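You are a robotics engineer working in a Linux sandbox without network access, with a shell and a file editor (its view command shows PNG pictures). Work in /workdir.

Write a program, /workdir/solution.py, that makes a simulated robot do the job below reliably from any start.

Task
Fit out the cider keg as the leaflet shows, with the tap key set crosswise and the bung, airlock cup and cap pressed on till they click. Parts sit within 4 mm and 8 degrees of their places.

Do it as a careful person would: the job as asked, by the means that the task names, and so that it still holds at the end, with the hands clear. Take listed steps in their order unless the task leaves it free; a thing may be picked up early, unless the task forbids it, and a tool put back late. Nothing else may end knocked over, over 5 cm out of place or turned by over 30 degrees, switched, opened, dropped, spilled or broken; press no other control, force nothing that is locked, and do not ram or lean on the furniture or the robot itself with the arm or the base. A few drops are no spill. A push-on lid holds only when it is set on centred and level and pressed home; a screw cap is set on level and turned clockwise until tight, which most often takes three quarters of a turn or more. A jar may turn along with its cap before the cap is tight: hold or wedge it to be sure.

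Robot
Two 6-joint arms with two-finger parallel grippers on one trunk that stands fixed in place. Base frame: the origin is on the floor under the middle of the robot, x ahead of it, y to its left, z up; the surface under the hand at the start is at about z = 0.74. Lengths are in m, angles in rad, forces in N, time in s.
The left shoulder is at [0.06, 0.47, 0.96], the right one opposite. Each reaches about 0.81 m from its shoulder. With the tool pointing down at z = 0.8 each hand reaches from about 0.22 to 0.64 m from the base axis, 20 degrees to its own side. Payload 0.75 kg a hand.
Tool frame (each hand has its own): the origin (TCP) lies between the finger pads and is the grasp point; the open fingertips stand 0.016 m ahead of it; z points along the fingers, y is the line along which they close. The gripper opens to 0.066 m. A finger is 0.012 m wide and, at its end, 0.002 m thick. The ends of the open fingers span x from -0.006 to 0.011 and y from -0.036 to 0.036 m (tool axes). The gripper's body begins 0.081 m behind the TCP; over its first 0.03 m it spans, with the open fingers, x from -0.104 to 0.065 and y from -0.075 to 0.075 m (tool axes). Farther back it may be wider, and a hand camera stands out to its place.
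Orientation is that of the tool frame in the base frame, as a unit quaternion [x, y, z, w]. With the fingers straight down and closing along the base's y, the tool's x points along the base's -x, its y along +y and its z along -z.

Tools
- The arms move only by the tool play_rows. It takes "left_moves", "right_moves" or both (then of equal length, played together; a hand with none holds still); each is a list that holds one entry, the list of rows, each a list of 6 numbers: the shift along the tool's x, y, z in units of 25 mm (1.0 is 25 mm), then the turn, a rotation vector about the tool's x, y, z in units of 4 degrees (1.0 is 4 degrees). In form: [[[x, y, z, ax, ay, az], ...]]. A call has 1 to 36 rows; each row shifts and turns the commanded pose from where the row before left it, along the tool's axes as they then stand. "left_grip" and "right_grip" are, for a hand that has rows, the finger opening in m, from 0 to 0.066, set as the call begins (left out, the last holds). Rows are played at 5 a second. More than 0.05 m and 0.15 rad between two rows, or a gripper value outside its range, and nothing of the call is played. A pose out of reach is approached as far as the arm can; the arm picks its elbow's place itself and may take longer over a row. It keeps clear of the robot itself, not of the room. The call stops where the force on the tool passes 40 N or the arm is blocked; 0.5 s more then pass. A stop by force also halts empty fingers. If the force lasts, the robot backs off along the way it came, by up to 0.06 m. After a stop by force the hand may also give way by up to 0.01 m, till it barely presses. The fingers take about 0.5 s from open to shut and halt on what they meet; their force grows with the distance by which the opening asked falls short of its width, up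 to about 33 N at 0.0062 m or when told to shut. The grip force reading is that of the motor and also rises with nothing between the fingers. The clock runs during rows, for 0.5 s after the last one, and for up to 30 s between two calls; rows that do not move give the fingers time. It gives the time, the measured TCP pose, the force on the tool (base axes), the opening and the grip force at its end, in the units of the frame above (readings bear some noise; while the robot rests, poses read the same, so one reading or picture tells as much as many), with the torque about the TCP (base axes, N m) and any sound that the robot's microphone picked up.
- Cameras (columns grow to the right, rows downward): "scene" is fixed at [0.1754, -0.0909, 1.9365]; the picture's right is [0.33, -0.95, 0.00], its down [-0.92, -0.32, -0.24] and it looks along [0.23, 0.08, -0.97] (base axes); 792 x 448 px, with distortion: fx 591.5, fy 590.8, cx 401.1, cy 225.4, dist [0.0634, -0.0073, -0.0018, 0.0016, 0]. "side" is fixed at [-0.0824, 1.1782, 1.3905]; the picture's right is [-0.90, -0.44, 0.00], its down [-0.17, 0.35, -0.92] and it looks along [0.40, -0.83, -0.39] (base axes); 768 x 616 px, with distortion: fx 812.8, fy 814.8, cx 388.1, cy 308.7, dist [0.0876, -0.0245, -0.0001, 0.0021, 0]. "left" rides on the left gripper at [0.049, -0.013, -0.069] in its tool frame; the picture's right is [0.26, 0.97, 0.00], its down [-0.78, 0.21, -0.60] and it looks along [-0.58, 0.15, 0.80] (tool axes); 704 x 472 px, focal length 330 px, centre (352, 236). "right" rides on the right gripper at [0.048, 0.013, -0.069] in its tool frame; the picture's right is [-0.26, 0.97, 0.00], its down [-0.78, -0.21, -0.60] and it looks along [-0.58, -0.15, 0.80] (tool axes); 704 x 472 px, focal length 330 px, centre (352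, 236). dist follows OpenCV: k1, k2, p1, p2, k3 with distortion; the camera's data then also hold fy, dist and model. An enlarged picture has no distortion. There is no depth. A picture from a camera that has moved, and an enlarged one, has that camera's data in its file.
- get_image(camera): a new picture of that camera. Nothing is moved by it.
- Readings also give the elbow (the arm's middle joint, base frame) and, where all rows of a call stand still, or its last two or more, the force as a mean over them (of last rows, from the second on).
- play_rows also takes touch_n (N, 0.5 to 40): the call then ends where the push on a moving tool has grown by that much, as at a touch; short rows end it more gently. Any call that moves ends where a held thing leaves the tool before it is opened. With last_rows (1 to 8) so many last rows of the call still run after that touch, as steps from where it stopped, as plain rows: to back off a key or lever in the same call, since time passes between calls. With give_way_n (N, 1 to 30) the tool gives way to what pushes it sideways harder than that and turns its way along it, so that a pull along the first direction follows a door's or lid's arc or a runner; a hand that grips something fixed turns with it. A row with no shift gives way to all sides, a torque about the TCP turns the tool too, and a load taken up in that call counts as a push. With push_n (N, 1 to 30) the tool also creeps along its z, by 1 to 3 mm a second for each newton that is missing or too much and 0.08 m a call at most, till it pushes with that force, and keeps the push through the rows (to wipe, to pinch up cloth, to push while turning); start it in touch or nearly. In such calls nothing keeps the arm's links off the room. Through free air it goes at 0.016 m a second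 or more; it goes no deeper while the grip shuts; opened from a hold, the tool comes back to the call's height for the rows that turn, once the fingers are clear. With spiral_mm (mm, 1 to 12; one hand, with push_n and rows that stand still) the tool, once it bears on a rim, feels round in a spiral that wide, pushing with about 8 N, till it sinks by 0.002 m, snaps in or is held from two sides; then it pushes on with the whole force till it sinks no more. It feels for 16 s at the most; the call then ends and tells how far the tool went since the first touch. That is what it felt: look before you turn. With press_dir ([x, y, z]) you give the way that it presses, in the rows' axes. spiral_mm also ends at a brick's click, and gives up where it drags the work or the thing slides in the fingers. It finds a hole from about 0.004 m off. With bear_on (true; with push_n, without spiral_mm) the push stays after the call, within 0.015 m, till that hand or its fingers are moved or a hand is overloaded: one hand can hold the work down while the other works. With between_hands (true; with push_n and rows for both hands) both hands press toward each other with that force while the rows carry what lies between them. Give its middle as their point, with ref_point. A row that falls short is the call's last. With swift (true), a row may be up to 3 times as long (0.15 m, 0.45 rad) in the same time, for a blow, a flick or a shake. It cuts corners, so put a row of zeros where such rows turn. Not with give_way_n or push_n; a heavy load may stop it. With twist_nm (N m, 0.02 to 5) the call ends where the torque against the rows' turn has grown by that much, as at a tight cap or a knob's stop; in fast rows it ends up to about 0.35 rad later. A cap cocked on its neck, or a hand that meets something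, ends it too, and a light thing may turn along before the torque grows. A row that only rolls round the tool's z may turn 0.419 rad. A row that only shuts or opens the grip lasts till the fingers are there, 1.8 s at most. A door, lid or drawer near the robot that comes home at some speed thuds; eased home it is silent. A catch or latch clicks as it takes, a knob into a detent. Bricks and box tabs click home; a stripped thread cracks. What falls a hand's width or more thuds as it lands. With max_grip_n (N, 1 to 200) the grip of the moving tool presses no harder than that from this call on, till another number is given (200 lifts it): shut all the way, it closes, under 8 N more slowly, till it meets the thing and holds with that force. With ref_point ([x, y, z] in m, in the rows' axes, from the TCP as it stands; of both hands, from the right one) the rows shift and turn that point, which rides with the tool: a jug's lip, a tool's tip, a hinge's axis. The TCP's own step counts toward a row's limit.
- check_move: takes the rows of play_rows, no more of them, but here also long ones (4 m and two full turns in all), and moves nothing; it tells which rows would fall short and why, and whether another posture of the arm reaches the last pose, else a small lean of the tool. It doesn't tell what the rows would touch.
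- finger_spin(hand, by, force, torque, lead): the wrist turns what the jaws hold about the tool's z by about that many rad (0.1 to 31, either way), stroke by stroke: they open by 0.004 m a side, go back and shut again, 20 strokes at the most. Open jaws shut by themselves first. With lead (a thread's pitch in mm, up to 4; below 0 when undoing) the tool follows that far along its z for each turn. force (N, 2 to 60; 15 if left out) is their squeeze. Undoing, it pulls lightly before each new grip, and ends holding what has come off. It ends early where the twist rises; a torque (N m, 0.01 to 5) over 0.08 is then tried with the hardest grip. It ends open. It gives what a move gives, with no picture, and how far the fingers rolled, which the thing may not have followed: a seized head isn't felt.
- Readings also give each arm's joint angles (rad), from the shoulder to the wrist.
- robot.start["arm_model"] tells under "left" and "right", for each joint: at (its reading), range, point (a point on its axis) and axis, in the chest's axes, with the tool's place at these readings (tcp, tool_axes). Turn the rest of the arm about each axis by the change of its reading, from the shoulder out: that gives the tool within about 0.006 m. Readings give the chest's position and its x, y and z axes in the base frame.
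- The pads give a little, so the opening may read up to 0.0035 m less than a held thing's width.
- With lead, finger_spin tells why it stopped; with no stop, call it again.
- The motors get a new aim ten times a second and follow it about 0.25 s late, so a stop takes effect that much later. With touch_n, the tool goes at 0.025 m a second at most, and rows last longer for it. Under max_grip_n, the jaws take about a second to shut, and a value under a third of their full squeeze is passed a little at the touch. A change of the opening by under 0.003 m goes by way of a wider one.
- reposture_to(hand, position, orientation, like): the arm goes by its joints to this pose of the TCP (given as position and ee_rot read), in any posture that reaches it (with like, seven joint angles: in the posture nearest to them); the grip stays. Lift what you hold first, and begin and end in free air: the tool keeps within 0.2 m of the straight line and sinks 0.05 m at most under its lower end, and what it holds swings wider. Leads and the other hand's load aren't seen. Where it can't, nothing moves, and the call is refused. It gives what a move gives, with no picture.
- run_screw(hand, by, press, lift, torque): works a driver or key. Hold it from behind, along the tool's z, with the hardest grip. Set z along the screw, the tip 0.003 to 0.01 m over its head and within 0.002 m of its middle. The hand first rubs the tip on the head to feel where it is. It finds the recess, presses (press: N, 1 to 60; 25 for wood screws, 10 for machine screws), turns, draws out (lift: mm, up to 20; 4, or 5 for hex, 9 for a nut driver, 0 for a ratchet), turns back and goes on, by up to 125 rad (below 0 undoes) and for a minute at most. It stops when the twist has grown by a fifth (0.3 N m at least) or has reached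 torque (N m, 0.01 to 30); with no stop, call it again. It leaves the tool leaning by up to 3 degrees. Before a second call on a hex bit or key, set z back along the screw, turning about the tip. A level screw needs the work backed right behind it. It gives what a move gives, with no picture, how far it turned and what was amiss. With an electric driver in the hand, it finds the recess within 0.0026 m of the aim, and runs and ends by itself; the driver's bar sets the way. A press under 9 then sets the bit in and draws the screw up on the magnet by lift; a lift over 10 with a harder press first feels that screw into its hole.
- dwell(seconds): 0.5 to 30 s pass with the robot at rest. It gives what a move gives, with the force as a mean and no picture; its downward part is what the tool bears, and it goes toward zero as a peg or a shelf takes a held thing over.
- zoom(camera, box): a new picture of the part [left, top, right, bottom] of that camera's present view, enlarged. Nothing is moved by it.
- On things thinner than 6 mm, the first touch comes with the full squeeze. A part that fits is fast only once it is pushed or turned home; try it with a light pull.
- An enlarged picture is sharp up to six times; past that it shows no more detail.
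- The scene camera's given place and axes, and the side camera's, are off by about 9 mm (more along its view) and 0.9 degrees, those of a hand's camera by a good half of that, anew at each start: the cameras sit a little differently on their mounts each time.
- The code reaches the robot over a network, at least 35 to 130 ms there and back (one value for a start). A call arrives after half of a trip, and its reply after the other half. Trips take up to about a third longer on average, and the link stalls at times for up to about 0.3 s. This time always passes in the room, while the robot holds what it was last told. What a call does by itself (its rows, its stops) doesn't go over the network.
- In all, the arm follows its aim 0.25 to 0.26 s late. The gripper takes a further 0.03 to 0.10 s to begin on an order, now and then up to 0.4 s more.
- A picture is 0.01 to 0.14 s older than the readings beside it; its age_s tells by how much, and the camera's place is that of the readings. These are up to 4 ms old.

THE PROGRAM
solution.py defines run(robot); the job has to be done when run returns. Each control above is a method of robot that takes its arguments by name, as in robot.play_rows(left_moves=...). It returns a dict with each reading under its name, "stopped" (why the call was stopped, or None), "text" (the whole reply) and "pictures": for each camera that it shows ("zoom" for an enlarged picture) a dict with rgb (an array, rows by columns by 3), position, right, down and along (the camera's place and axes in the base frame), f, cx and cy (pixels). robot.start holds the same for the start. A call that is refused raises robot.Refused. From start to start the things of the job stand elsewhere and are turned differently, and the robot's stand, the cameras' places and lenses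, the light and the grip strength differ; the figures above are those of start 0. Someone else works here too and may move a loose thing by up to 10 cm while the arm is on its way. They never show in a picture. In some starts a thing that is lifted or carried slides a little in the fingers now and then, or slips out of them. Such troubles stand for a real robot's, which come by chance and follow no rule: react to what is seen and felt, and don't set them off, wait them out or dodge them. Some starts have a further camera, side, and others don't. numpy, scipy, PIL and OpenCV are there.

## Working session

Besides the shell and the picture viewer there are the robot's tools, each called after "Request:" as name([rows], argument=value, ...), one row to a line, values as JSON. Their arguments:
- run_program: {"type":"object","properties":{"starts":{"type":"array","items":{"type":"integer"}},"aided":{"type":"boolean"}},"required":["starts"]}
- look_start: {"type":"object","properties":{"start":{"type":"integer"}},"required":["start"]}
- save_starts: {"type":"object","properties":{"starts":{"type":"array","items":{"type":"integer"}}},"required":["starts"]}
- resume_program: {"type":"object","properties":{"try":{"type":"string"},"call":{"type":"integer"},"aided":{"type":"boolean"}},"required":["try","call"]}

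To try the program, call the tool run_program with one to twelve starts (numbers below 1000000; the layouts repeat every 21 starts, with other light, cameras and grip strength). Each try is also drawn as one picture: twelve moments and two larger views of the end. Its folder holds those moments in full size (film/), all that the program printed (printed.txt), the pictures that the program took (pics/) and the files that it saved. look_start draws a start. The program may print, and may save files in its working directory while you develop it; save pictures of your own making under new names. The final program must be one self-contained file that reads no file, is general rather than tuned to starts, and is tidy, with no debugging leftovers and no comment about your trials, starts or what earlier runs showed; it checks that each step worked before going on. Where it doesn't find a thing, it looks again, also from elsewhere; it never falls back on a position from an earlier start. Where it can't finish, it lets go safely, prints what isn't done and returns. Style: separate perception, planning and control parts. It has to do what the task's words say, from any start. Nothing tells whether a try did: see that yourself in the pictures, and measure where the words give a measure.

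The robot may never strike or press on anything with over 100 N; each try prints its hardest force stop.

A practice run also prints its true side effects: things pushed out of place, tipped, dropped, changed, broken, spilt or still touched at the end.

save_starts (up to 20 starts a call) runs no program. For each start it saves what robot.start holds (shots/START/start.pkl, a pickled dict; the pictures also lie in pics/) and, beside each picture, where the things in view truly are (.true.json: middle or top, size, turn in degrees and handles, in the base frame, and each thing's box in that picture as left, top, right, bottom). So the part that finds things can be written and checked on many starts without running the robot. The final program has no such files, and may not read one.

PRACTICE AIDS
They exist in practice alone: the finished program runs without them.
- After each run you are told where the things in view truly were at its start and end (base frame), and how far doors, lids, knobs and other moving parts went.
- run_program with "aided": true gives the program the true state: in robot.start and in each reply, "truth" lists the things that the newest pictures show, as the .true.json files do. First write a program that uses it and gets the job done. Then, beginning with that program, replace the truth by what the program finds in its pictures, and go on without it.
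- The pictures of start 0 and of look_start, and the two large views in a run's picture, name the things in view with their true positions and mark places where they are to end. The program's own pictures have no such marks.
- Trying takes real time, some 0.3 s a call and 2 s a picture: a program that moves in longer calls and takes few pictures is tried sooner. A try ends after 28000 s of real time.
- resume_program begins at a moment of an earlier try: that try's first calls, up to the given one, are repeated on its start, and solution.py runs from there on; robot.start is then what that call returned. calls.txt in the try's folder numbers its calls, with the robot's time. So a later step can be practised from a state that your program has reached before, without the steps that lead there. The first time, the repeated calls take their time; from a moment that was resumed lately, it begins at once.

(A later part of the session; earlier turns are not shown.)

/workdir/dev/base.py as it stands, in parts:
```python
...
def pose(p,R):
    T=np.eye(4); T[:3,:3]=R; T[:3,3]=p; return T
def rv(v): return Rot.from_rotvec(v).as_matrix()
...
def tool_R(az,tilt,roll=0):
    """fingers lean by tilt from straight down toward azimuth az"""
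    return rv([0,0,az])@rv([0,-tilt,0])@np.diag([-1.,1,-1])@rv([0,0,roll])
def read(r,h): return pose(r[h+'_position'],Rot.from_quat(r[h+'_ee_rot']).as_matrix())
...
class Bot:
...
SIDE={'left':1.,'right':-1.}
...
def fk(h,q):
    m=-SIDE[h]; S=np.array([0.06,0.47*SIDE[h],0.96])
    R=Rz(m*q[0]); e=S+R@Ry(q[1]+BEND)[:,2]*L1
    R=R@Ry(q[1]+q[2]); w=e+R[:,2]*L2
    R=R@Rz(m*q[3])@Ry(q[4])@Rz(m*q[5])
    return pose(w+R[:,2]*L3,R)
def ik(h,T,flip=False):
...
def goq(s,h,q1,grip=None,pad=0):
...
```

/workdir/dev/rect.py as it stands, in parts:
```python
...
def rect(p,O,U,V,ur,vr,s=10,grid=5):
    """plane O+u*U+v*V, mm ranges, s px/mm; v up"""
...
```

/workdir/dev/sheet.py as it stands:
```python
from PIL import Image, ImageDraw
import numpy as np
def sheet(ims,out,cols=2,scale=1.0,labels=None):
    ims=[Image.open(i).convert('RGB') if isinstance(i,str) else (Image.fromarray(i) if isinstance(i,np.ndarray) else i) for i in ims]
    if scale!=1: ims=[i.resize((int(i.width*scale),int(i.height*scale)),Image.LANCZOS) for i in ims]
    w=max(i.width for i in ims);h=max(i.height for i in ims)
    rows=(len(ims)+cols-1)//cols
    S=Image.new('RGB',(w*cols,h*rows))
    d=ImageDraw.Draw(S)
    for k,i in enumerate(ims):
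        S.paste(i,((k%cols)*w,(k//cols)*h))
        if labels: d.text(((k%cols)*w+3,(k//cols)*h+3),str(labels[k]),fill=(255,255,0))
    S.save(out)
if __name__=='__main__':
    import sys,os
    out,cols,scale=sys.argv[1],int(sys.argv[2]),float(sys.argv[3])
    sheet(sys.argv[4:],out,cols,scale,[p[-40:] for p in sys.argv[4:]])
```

View /tmp/a.png

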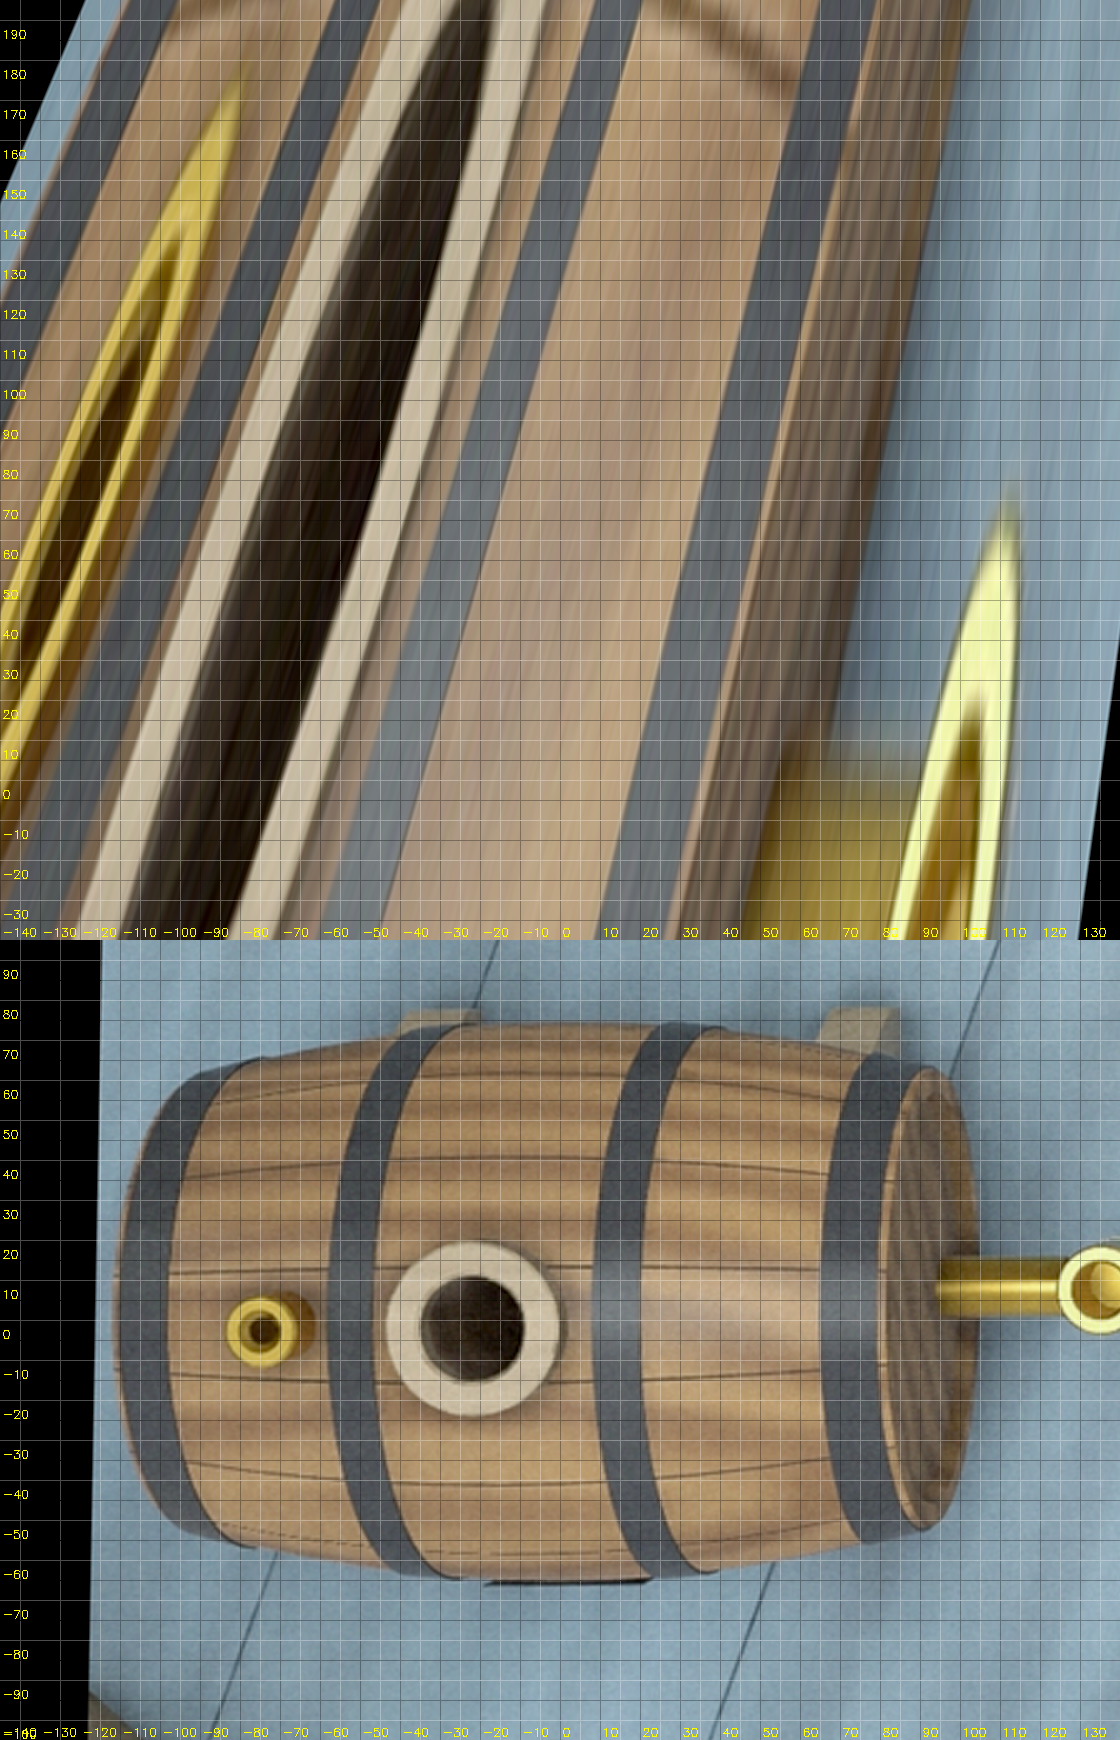

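```bash
cd /workdir && python3 - <<'EOF'
import sys,json; sys.path.insert(0,'/workdir/dev')
from rect import *
D=pickle.load(open('runs/005_start0/data.pkl','rb')); tr=D['truth']
p={k:np.array(v) for k,v in json.load(open('runs/001_start0/pics/009_zoom.json')).items()}; p['rgb']=cv2.imread('runs/001_start0/pics/009_zoom.png')[...,::-1].copy()
dR=rv(np.radians([-0.3993,-0.444,0.2902]))
for k in('right','down','along'): p[k]=dR@p[k]
c=np.array(tr['oak keg']['centre']); c[2]=0.74; a=np.radians(-160); d=np.array([np.cos(a),np.sin(a),0])
v=c-p['position']; print('elev',np.degrees(np.arctan2(-v[2],np.hypot(v[0],v[1]))), v@d, v@np.cross([0,0,1],d))
c=c-0.0275*d
A=rect(p,c,d,[0,0,1],(-110,165),(-35,200),5)
cv2.imwrite('/tmp/a.png',A[...,::-1])
EOF
```

```text
elev 28.730230981474616 -0.10880432534887609 1.1816771212075554
```

View /tmp/a.png

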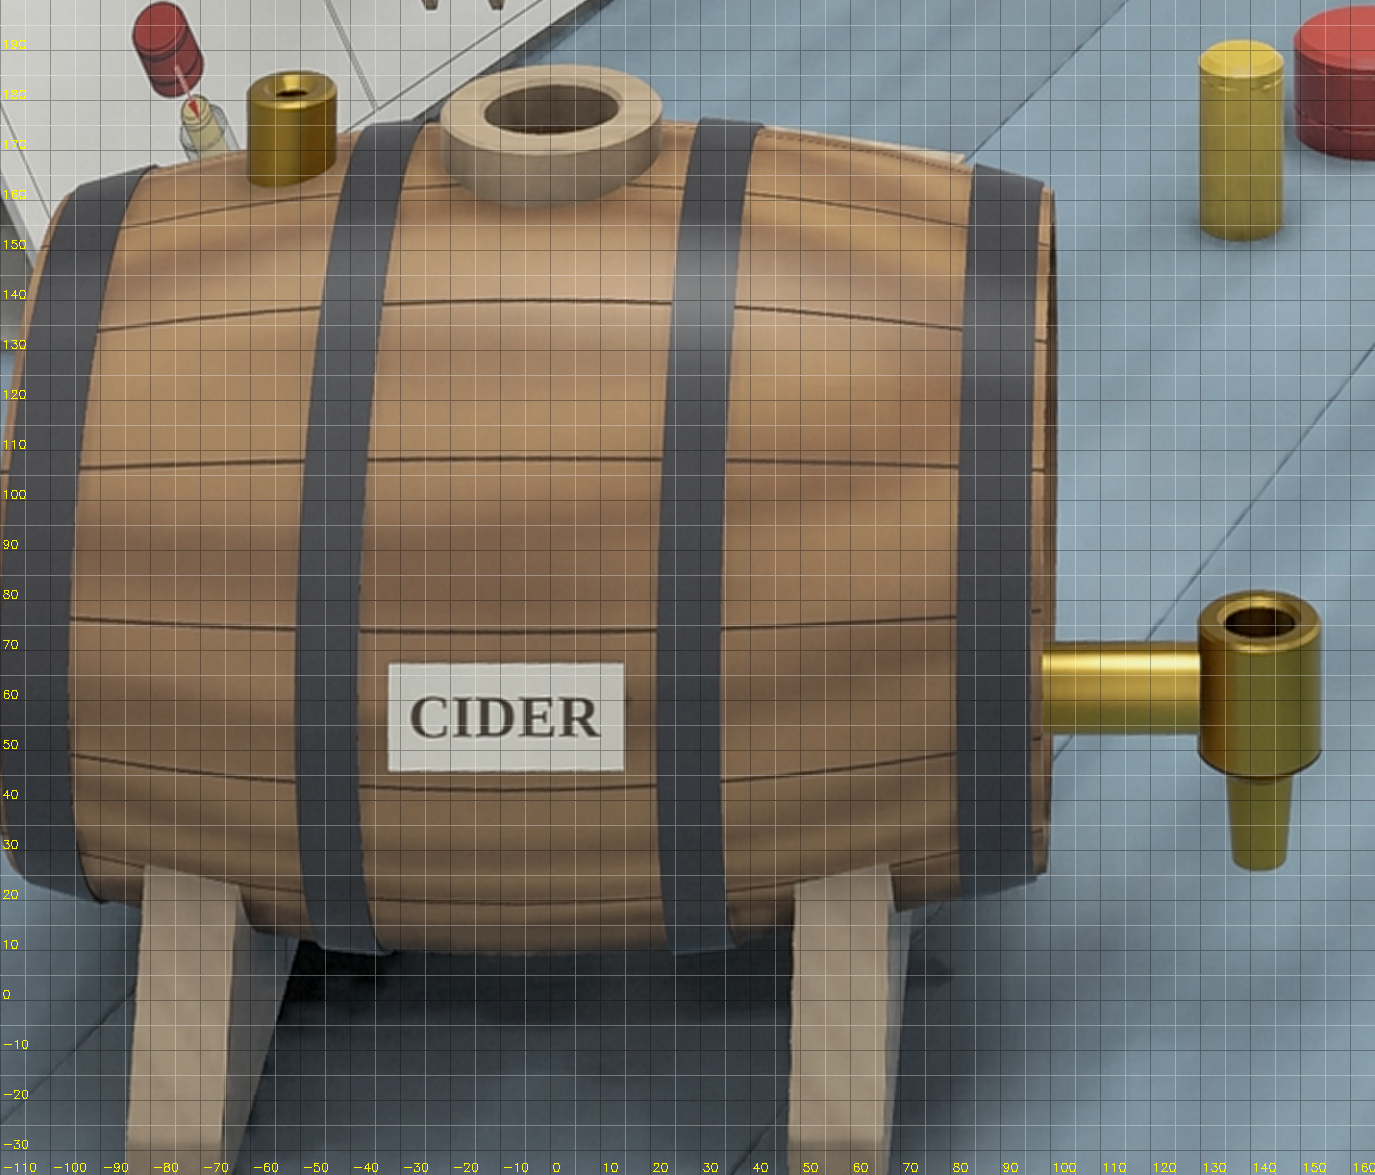

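```bash
cd /workdir && cat > dev/e3.py <<'EOF'
HP=np.array([[0,.04,.016],[0,-.04,.016],[.065,0,-.07],[-.11,0,-.1],[.03,.075,-.08],[-.03,.075,-.08],[.03,-.075,-.08],[-.03,-.075,-.08],[0,0,-.2]])
def low(T): return (HP@T[:3,:3].T+T[:3,3])
def run(robot):
    b=Bot(robot); out=[]; rng=np.random.default_rng(1)
    tr={t['name']:t for t in robot.start['truth']}
    park={h:ik(h,pose([0.25,0.62*SIDE[h],1.08],tool_R(0.6*SIDE[h],0.))) for h in SIDE}
    for h in SIDE: b.goq(h,park[h])
    def snap(name,cam,box=None):
        r=robot.zoom(camera=cam,box=[float(x) for x in box]) if box is not None else robot.get_image(camera=cam)
        p=r['pictures']['zoom' if box is not None else cam]
        out.append(dict(name=name,cam=cam,pic=p,r={k:v for k,v in b.r.items() if k!='pictures'},keys=list(r)))
        return p
    k=tr['oak keg']; c=np.array(k['centre'])+[0,0,0.05]
    for h in SIDE:
        b.goq(h,ik(h,pose([0.5,0.35*SIDE[h],0.93],tool_R(np.pi/2*SIDE[h]*0.0,-0.15))))
        for g in (0.066,0.05,0.036,0.022,0.01,0.0,0.066):
            b.goq(h,ik(h,b.cmd[h]),grip=g,pad=3); snap('finger',h)
        b.goq(h,park[h]); n=0
        while n<22:
            az=np.arctan2(c[1]-0.47*SIDE[h],c[0]-0.06)+rng.uniform(-1.2,1.2)
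            R=tool_R(az,rng.uniform(-0.3,1.0),rng.normal()*0.25)
            v=R@np.array([-0.3,0.12*SIDE[h],0.95]); p=c-v*rng.uniform(0.18,0.4)-R@[0.049,-0.013*SIDE[h],-0.069]
            q=ik(h,pose(p,R))
            if q is None or q[2]<0.5 or q[1]<-1.2 or not 0.3<q[4]<2.1 or abs(q[3])>1.6 or abs(q[5])>2.6 or p[0]<0.15: continue
            q0=ik(h,b.cmd[h]); P=np.vstack([low(fk(h,q0+(q-q0)*t)) for t in np.linspace(0,1,15)])
            if P[:,2].min()<0.96 or P[:,0].max()>0.68: continue
            b.goq(h,q,pad=1); snap('keg',h); n+=1
        b.goq(h,park[h])
    # hands look at each other
    b.goq('left',ik('left',pose([0.33,0.06,1.12],tool_R(-np.pi/2,1.45,0))))
    for roll in (0,1.57):
        b.goq('right',ik('right',pose([0.33,-0.10,1.16],tool_R(0.3,0.,roll))))
        snap('hand','left'); snap('hand','scene',[200,100,600,330])
    pickle.dump(dict(out=out,log=b.log,truth=tr),open('data.pkl','wb'))
EOF
cat dev/base.py dev/e3.py > solution.py
```

```text
(no output)
```

Request:
run_program(starts=[0,7,10], aided=true)

```text
start 0: the program crashed; ended at 185 s after 125 calls; force stops 0; side effects: none; picture: runs/006_start0/film.png
truly, at the start (base frame, m): oak keg middle [0.424, 0.105, 0.831], turned -160.0 degrees; tap key middle [0.545, 0.334, 0.811], turned -112.0 degrees; dial thermometer middle [0.291, 0.416, 0.778], turned -178.0 degrees; airlock bell middle [0.446, -0.281, 0.763], turned 42.0 degrees; bored bung middle [0.403, 0.336, 0.755], turned -109.0 degrees; airlock cup middle [0.323, -0.269, 0.779], turned -42.0 degrees; airlock cap middle [0.434, -0.351, 0.753], turned -129.0 degrees; low fitting block middle [0.54, -0.2, 0.754], turned -90.0 degrees; tall fitting block middle [0.557, 0.364, 0.776], turned -112.0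 degrees
truly, at the end (base frame, m): oak keg middle [0.424, 0.105, 0.831], turned -160.0 degrees; tap key middle [0.545, 0.334, 0.811], turned -112.0 degrees; dial thermometer middle [0.291, 0.416, 0.778], turned -178.0 degrees; airlock bell middle [0.446, -0.281, 0.763], turned 42.0 degrees; bored bung middle [0.403, 0.336, 0.755], turned -109.0 degrees; airlock cup middle [0.323, -0.269, 0.779], turned -42.0 degrees; airlock cap middle [0.434, -0.351, 0.753], turned -129.0 degrees
Traceback (most recent call last):
  File "solution.py", line 115, in run
    b.goq('right',ik('right',pose([0.33,-0.10,1.16],tool_R(0.3,0.,roll))))
    ~~~~~^^^^^^^^^^^^^^^^^^^^^^^^^^^^^^^^^^^^^^^^^^^^^^^^^^^^^^^^^^^^^^^^^
  File "solution.py", line 71, in goq
    P=[fk(h,q0+(q1-q0)*i/n) for i in range(n+1)]; rows=np.array(rows_via(P))
                ~~^~~
TypeError: unsupported operand type(s) for -: 'NoneType' and 'float'

start 7: the program crashed; ended at 188 s after 125 calls; force stops 0; side effects: none; picture: runs/006_start7/film.png
truly, at the start (base frame, m): oak keg middle [0.351, 0.017, 0.831], turned 99.0 degrees; tap key middle [0.604, 0.274, 0.811], turned -95.0 degrees; dial thermometer middle [0.624, 0.468, 0.778], turned -15.0 degrees; airlock bell middle [0.567, 0.201, 0.763], turned -171.0 degrees; bored bung middle [0.312, 0.233, 0.755], turned -143.0 degrees; airlock cup middle [0.512, 0.127, 0.779], turned 22.0 degrees; airlock cap middle [0.444, -0.27, 0.753], turned -114.0 degrees; low fitting block middle [0.54, -0.15, 0.754], turned -90.0 degrees; tall fitting block middle [0.607, 0.307, 0.776], turned -95.0 degrees; leaflet middle [0.729, -0.138, 0.873], turned -90.0 degrees
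truly, at the end (base frame, m): oak keg middle [0.351, 0.017, 0.831], turned 99.0 degrees; tap key middle [0.604, 0.274, 0.811], turned -95.0 degrees; dial thermometer middle [0.624, 0.468, 0.778], turned -15.0 degrees; airlock bell middle [0.567, 0.201, 0.763], turned -171.0 degrees; bored bung middle [0.312, 0.233, 0.755], turned -143.0 degrees; airlock cup middle [0.512, 0.127, 0.779], turned 22.0 degrees; airlock cap middle [0.444, -0.27, 0.753], turned -114.0 degrees
Traceback (most recent call last):
  File "solution.py", line 115, in run
    b.goq('right',ik('right',pose([0.33,-0.10,1.16],tool_R(0.3,0.,roll))))
    ~~~~~^^^^^^^^^^^^^^^^^^^^^^^^^^^^^^^^^^^^^^^^^^^^^^^^^^^^^^^^^^^^^^^^^
  File "solution.py", line 71, in goq
    P=[fk(h,q0+(q1-q0)*i/n) for i in range(n+1)]; rows=np.array(rows_via(P))
                ~~^~~
TypeError: unsupported operand type(s) for -: 'NoneType' and 'float'

start 10: the program crashed; ended at 163 s after 125 calls; force stops 0; side effects: none; picture: runs/006_start10/film.png
truly, at the start (base frame, m): oak keg middle [0.563, -0.198, 0.831], turned 111.0 degrees; tap key middle [0.636, 0.114, 0.811], turned -54.0 degrees; dial thermometer middle [0.34, 0.253, 0.778], turned -49.0 degrees; airlock bell middle [0.281, -0.212, 0.763], turned -13.0 degrees; bored bung middle [0.337, 0.148, 0.755], turned 55.0 degrees; airlock cup middle [0.376, -0.217, 0.779], turned 63.0 degrees; airlock cap middle [0.299, -0.331, 0.753], turned -130.0 degrees; low fitting block middle [0.54, -0.4, 0.754], turned -90.0 degrees; tall fitting block middle [0.616, 0.14, 0.776], turned -54.0 degrees
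truly, at the end (base frame, m): oak keg middle [0.563, -0.198, 0.831], turned 111.0 degrees; tap key middle [0.636, 0.114, 0.811], turned -54.0 degrees; dial thermometer middle [0.34, 0.253, 0.778], turned -49.0 degrees; airlock bell middle [0.281, -0.212, 0.763], turned -13.0 degrees; bored bung middle [0.337, 0.148, 0.755], turned 55.0 degrees; airlock cup middle [0.376, -0.217, 0.779], turned 63.0 degrees; airlock cap middle [0.299, -0.331, 0.753], turned -130.0 degrees
Traceback (most recent call last):
  File "solution.py", line 115, in run
    b.goq('right',ik('right',pose([0.33,-0.10,1.16],tool_R(0.3,0.,roll))))
    ~~~~~^^^^^^^^^^^^^^^^^^^^^^^^^^^^^^^^^^^^^^^^^^^^^^^^^^^^^^^^^^^^^^^^^
  File "solution.py", line 71, in goq
    P=[fk(h,q0+(q1-q0)*i/n) for i in range(n+1)]; rows=np.array(rows_via(P))
                ~~^~~
TypeError: unsupported operand type(s) for -: 'NoneType' and 'float'
```

```bash
cd /workdir; python3 - <<'EOF'
import sys; sys.path.insert(0,'/workdir/dev')
from rect import *
D=pickle.load(open('runs/006_start0/data.pkl','rb'))
f=[o for o in D['out'] if o['name']=='finger']
print([o['r'][o['cam']+'_finger_gap'] for o in f], f[0]['keys'])
ims=[(255*(o['pic']['rgb']/255.)**0.6).astype(np.uint8) for o in f[:6]+[o for o in D['out'] if o['name']=='hand' and o['cam']=='left']+[D['out'][10]]]
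sheet(ims,'/tmp/a.png',3,0.85)
EOF
```

```text
Traceback (most recent call last):
  File "<stdin>", line 3, in <module>
FileNotFoundError: [Errno 2] No such file or directory: 'runs/006_start0/data.pkl'
```

View /tmp/a.png

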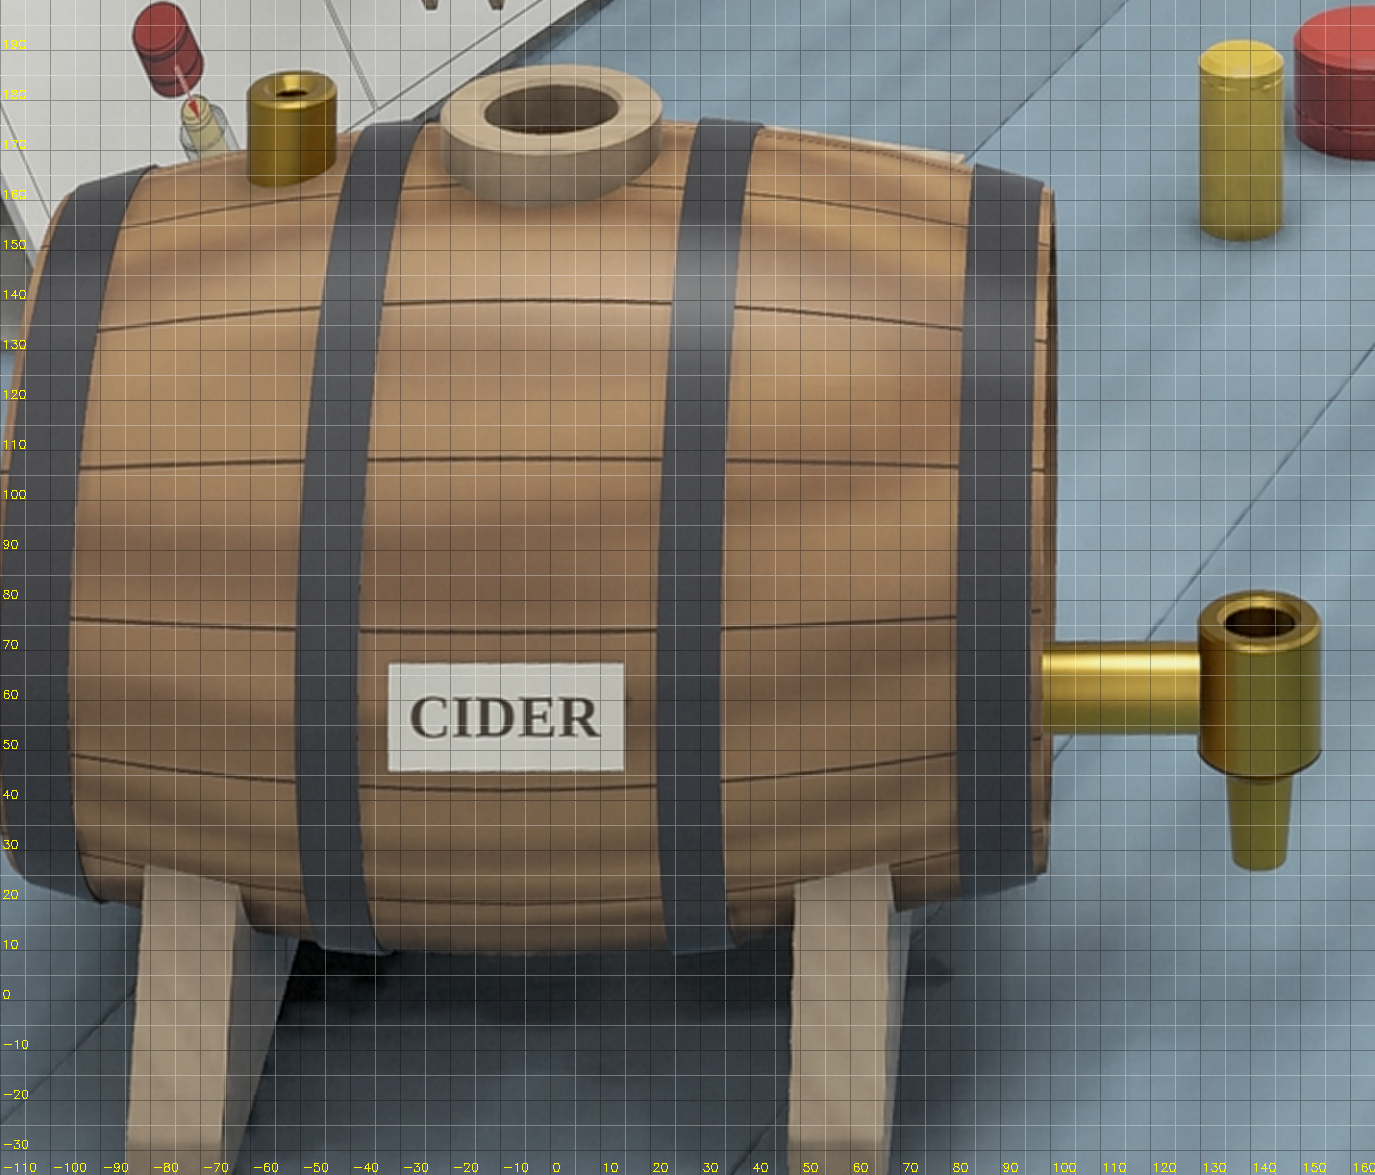

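```bash
cd /workdir && python3 - <<'EOF'
s=open('dev/e3.py').read()
s=s.replace("    # hands look at each other\n","    pickle.dump(dict(out=out,log=b.log,truth=tr),open('data.pkl','wb'))\n")
s=s.replace("[0.33,0.06,1.12],tool_R(-np.pi/2,1.45,0)","[0.30,0.04,1.03],tool_R(-np.pi/2,1.35,0)").replace("[0.33,-0.10,1.16]","[0.30,-0.12,1.05]")
s=s.replace("for roll in (0,1.57)","for roll in (0,1.57,-1.57)")
open('dev/e3.py','w').write(s)
import sys; sys.path.insert(0,'dev')
from base import *
print(ik('left',pose([0.30,0.04,1.03],tool_R(-np.pi/2,1.35,0))),[ik('right',pose([0.30,-0.12,1.05],tool_R(0.3,0.,r))) for r in (0,1.57,-1.57)])
EOF
cat dev/base.py dev/e3.py > solution.py
```

```text
[ 0.7752  0.1151  2.0883  1.8859  0.8228 -2.2375] [array([0.9697, 0.2219, 1.3147, 0.    , 1.605 , 0.6697]), array([0.9697, 0.2219, 1.3147, 0.    , 1.605 , 2.2397]), array([ 0.9697,  0.2219,  1.3147,  0.    ,  1.605 , -0.9003])]
```

Request:
run_program(starts=[0,7,10], aided=true)

```text
start 0: the program ran to its end; ended at 198 s after 134 calls; force stops 0; side effects: none; picture: runs/007_start0/film.png
truly, at the start (base frame, m): oak keg middle [0.424, 0.105, 0.831], turned -160.0 degrees; tap key middle [0.545, 0.334, 0.811], turned -112.0 degrees; dial thermometer middle [0.291, 0.416, 0.778], turned -178.0 degrees; airlock bell middle [0.446, -0.281, 0.763], turned 42.0 degrees; bored bung middle [0.403, 0.336, 0.755], turned -109.0 degrees; airlock cup middle [0.323, -0.269, 0.779], turned -42.0 degrees; airlock cap middle [0.434, -0.351, 0.753], turned -129.0 degrees; low fitting block middle [0.54, -0.2, 0.754], turned -90.0 degrees; tall fitting block middle [0.557, 0.364, 0.776], turned -112.0 degrees
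truly, at the end (base frame, m): oak keg middle [0.424, 0.105, 0.831], turned -160.0 degrees; tap key middle [0.545, 0.334, 0.811], turned -112.0 degrees; dial thermometer middle [0.291, 0.416, 0.778], turned -178.0 degrees; airlock bell middle [0.446, -0.281, 0.763], turned 42.0 degrees; bored bung middle [0.403, 0.336, 0.755], turned -109.0 degrees; airlock cup middle [0.323, -0.269, 0.779], turned -42.0 degrees; airlock cap middle [0.434, -0.351, 0.753], turned -129.0 degrees; low fitting block middle [0.54, -0.2, 0.754], turned -90.0 degrees

start 7: the program ran to its end; ended at 202 s after 134 calls; force stops 0; side effects: none; picture: runs/007_start7/film.png
truly, at the start (base frame, m): oak keg middle [0.351, 0.017, 0.831], turned 99.0 degrees; tap key middle [0.604, 0.274, 0.811], turned -95.0 degrees; dial thermometer middle [0.624, 0.468, 0.778], turned -15.0 degrees; airlock bell middle [0.567, 0.201, 0.763], turned -171.0 degrees; bored bung middle [0.312, 0.233, 0.755], turned -143.0 degrees; airlock cup middle [0.512, 0.127, 0.779], turned 22.0 degrees; airlock cap middle [0.444, -0.27, 0.753], turned -114.0 degrees; low fitting block middle [0.54, -0.15, 0.754], turned -90.0 degrees; tall fitting block middle [0.607, 0.307, 0.776], turned -95.0 degrees; leaflet middle [0.729, -0.138, 0.873], turned -90.0 degrees
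truly, at the end (base frame, m): oak keg middle [0.351, 0.017, 0.831], turned 99.0 degrees; tap key middle [0.604, 0.274, 0.811], turned -95.0 degrees; dial thermometer middle [0.624, 0.468, 0.778], turned -15.0 degrees; airlock bell middle [0.567, 0.201, 0.763], turned -171.0 degrees; bored bung middle [0.312, 0.233, 0.755], turned -143.0 degrees; airlock cup middle [0.512, 0.127, 0.779], turned 22.0 degrees; airlock cap middle [0.444, -0.27, 0.753], turned -114.0 degrees; low fitting block middle [0.54, -0.15, 0.754], turned -90.0 degrees

start 10: the program ran to its end; ended at 177 s after 134 calls; force stops 0; side effects: none; picture: runs/007_start10/film.png
truly, at the start (base frame, m): oak keg middle [0.563, -0.198, 0.831], turned 111.0 degrees; tap key middle [0.636, 0.114, 0.811], turned -54.0 degrees; dial thermometer middle [0.34, 0.253, 0.778], turned -49.0 degrees; airlock bell middle [0.281, -0.212, 0.763], turned -13.0 degrees; bored bung middle [0.337, 0.148, 0.755], turned 55.0 degrees; airlock cup middle [0.376, -0.217, 0.779], turned 63.0 degrees; airlock cap middle [0.299, -0.331, 0.753], turned -130.0 degrees; low fitting block middle [0.54, -0.4, 0.754], turned -90.0 degrees; tall fitting block middle [0.616, 0.14, 0.776], turned -54.0 degrees
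truly, at the end (base frame, m): oak keg middle [0.563, -0.198, 0.831], turned 111.0 degrees; tap key middle [0.636, 0.114, 0.811], turned -54.0 degrees; dial thermometer middle [0.34, 0.253, 0.778], turned -49.0 degrees; airlock bell middle [0.281, -0.212, 0.763], turned -13.0 degrees; bored bung middle [0.337, 0.148, 0.755], turned 55.0 degrees; airlock cup middle [0.376, -0.217, 0.779], turned 63.0 degrees; airlock cap middle [0.299, -0.331, 0.753], turned -130.0 degrees; tall fitting block middle [0.616, 0.14, 0.776], turned -54.0 degrees
```

```bash
cd /workdir; rm -f /tmp/a.png; python3 - <<'EOF'
import sys; sys.path.insert(0,'/workdir/dev')
from rect import *
D=pickle.load(open('runs/007_start0/data.pkl','rb'))
f=[o for o in D['out'] if o['name']=='finger']
print([o['r'][o['cam']+'_finger_gap'] for o in f], f[0]['keys'])
ims=[(255*(o['pic']['rgb']/255.)**0.6).astype(np.uint8) for o in f[:6]+[o for o in D['out'] if o['name']=='hand' and o['cam']=='left']]
sheet(ims,'/tmp/a.png',3,0.85)
EOF
```

```text
[0.0659, 0.05, 0.036, 0.022, 0.0101, 0.0, 0.0659, 0.0659, 0.05, 0.036, 0.022, 0.0101, 0.0, 0.0659] ['stopped', 'text', 'taken', 'truth', 'pictures']
```

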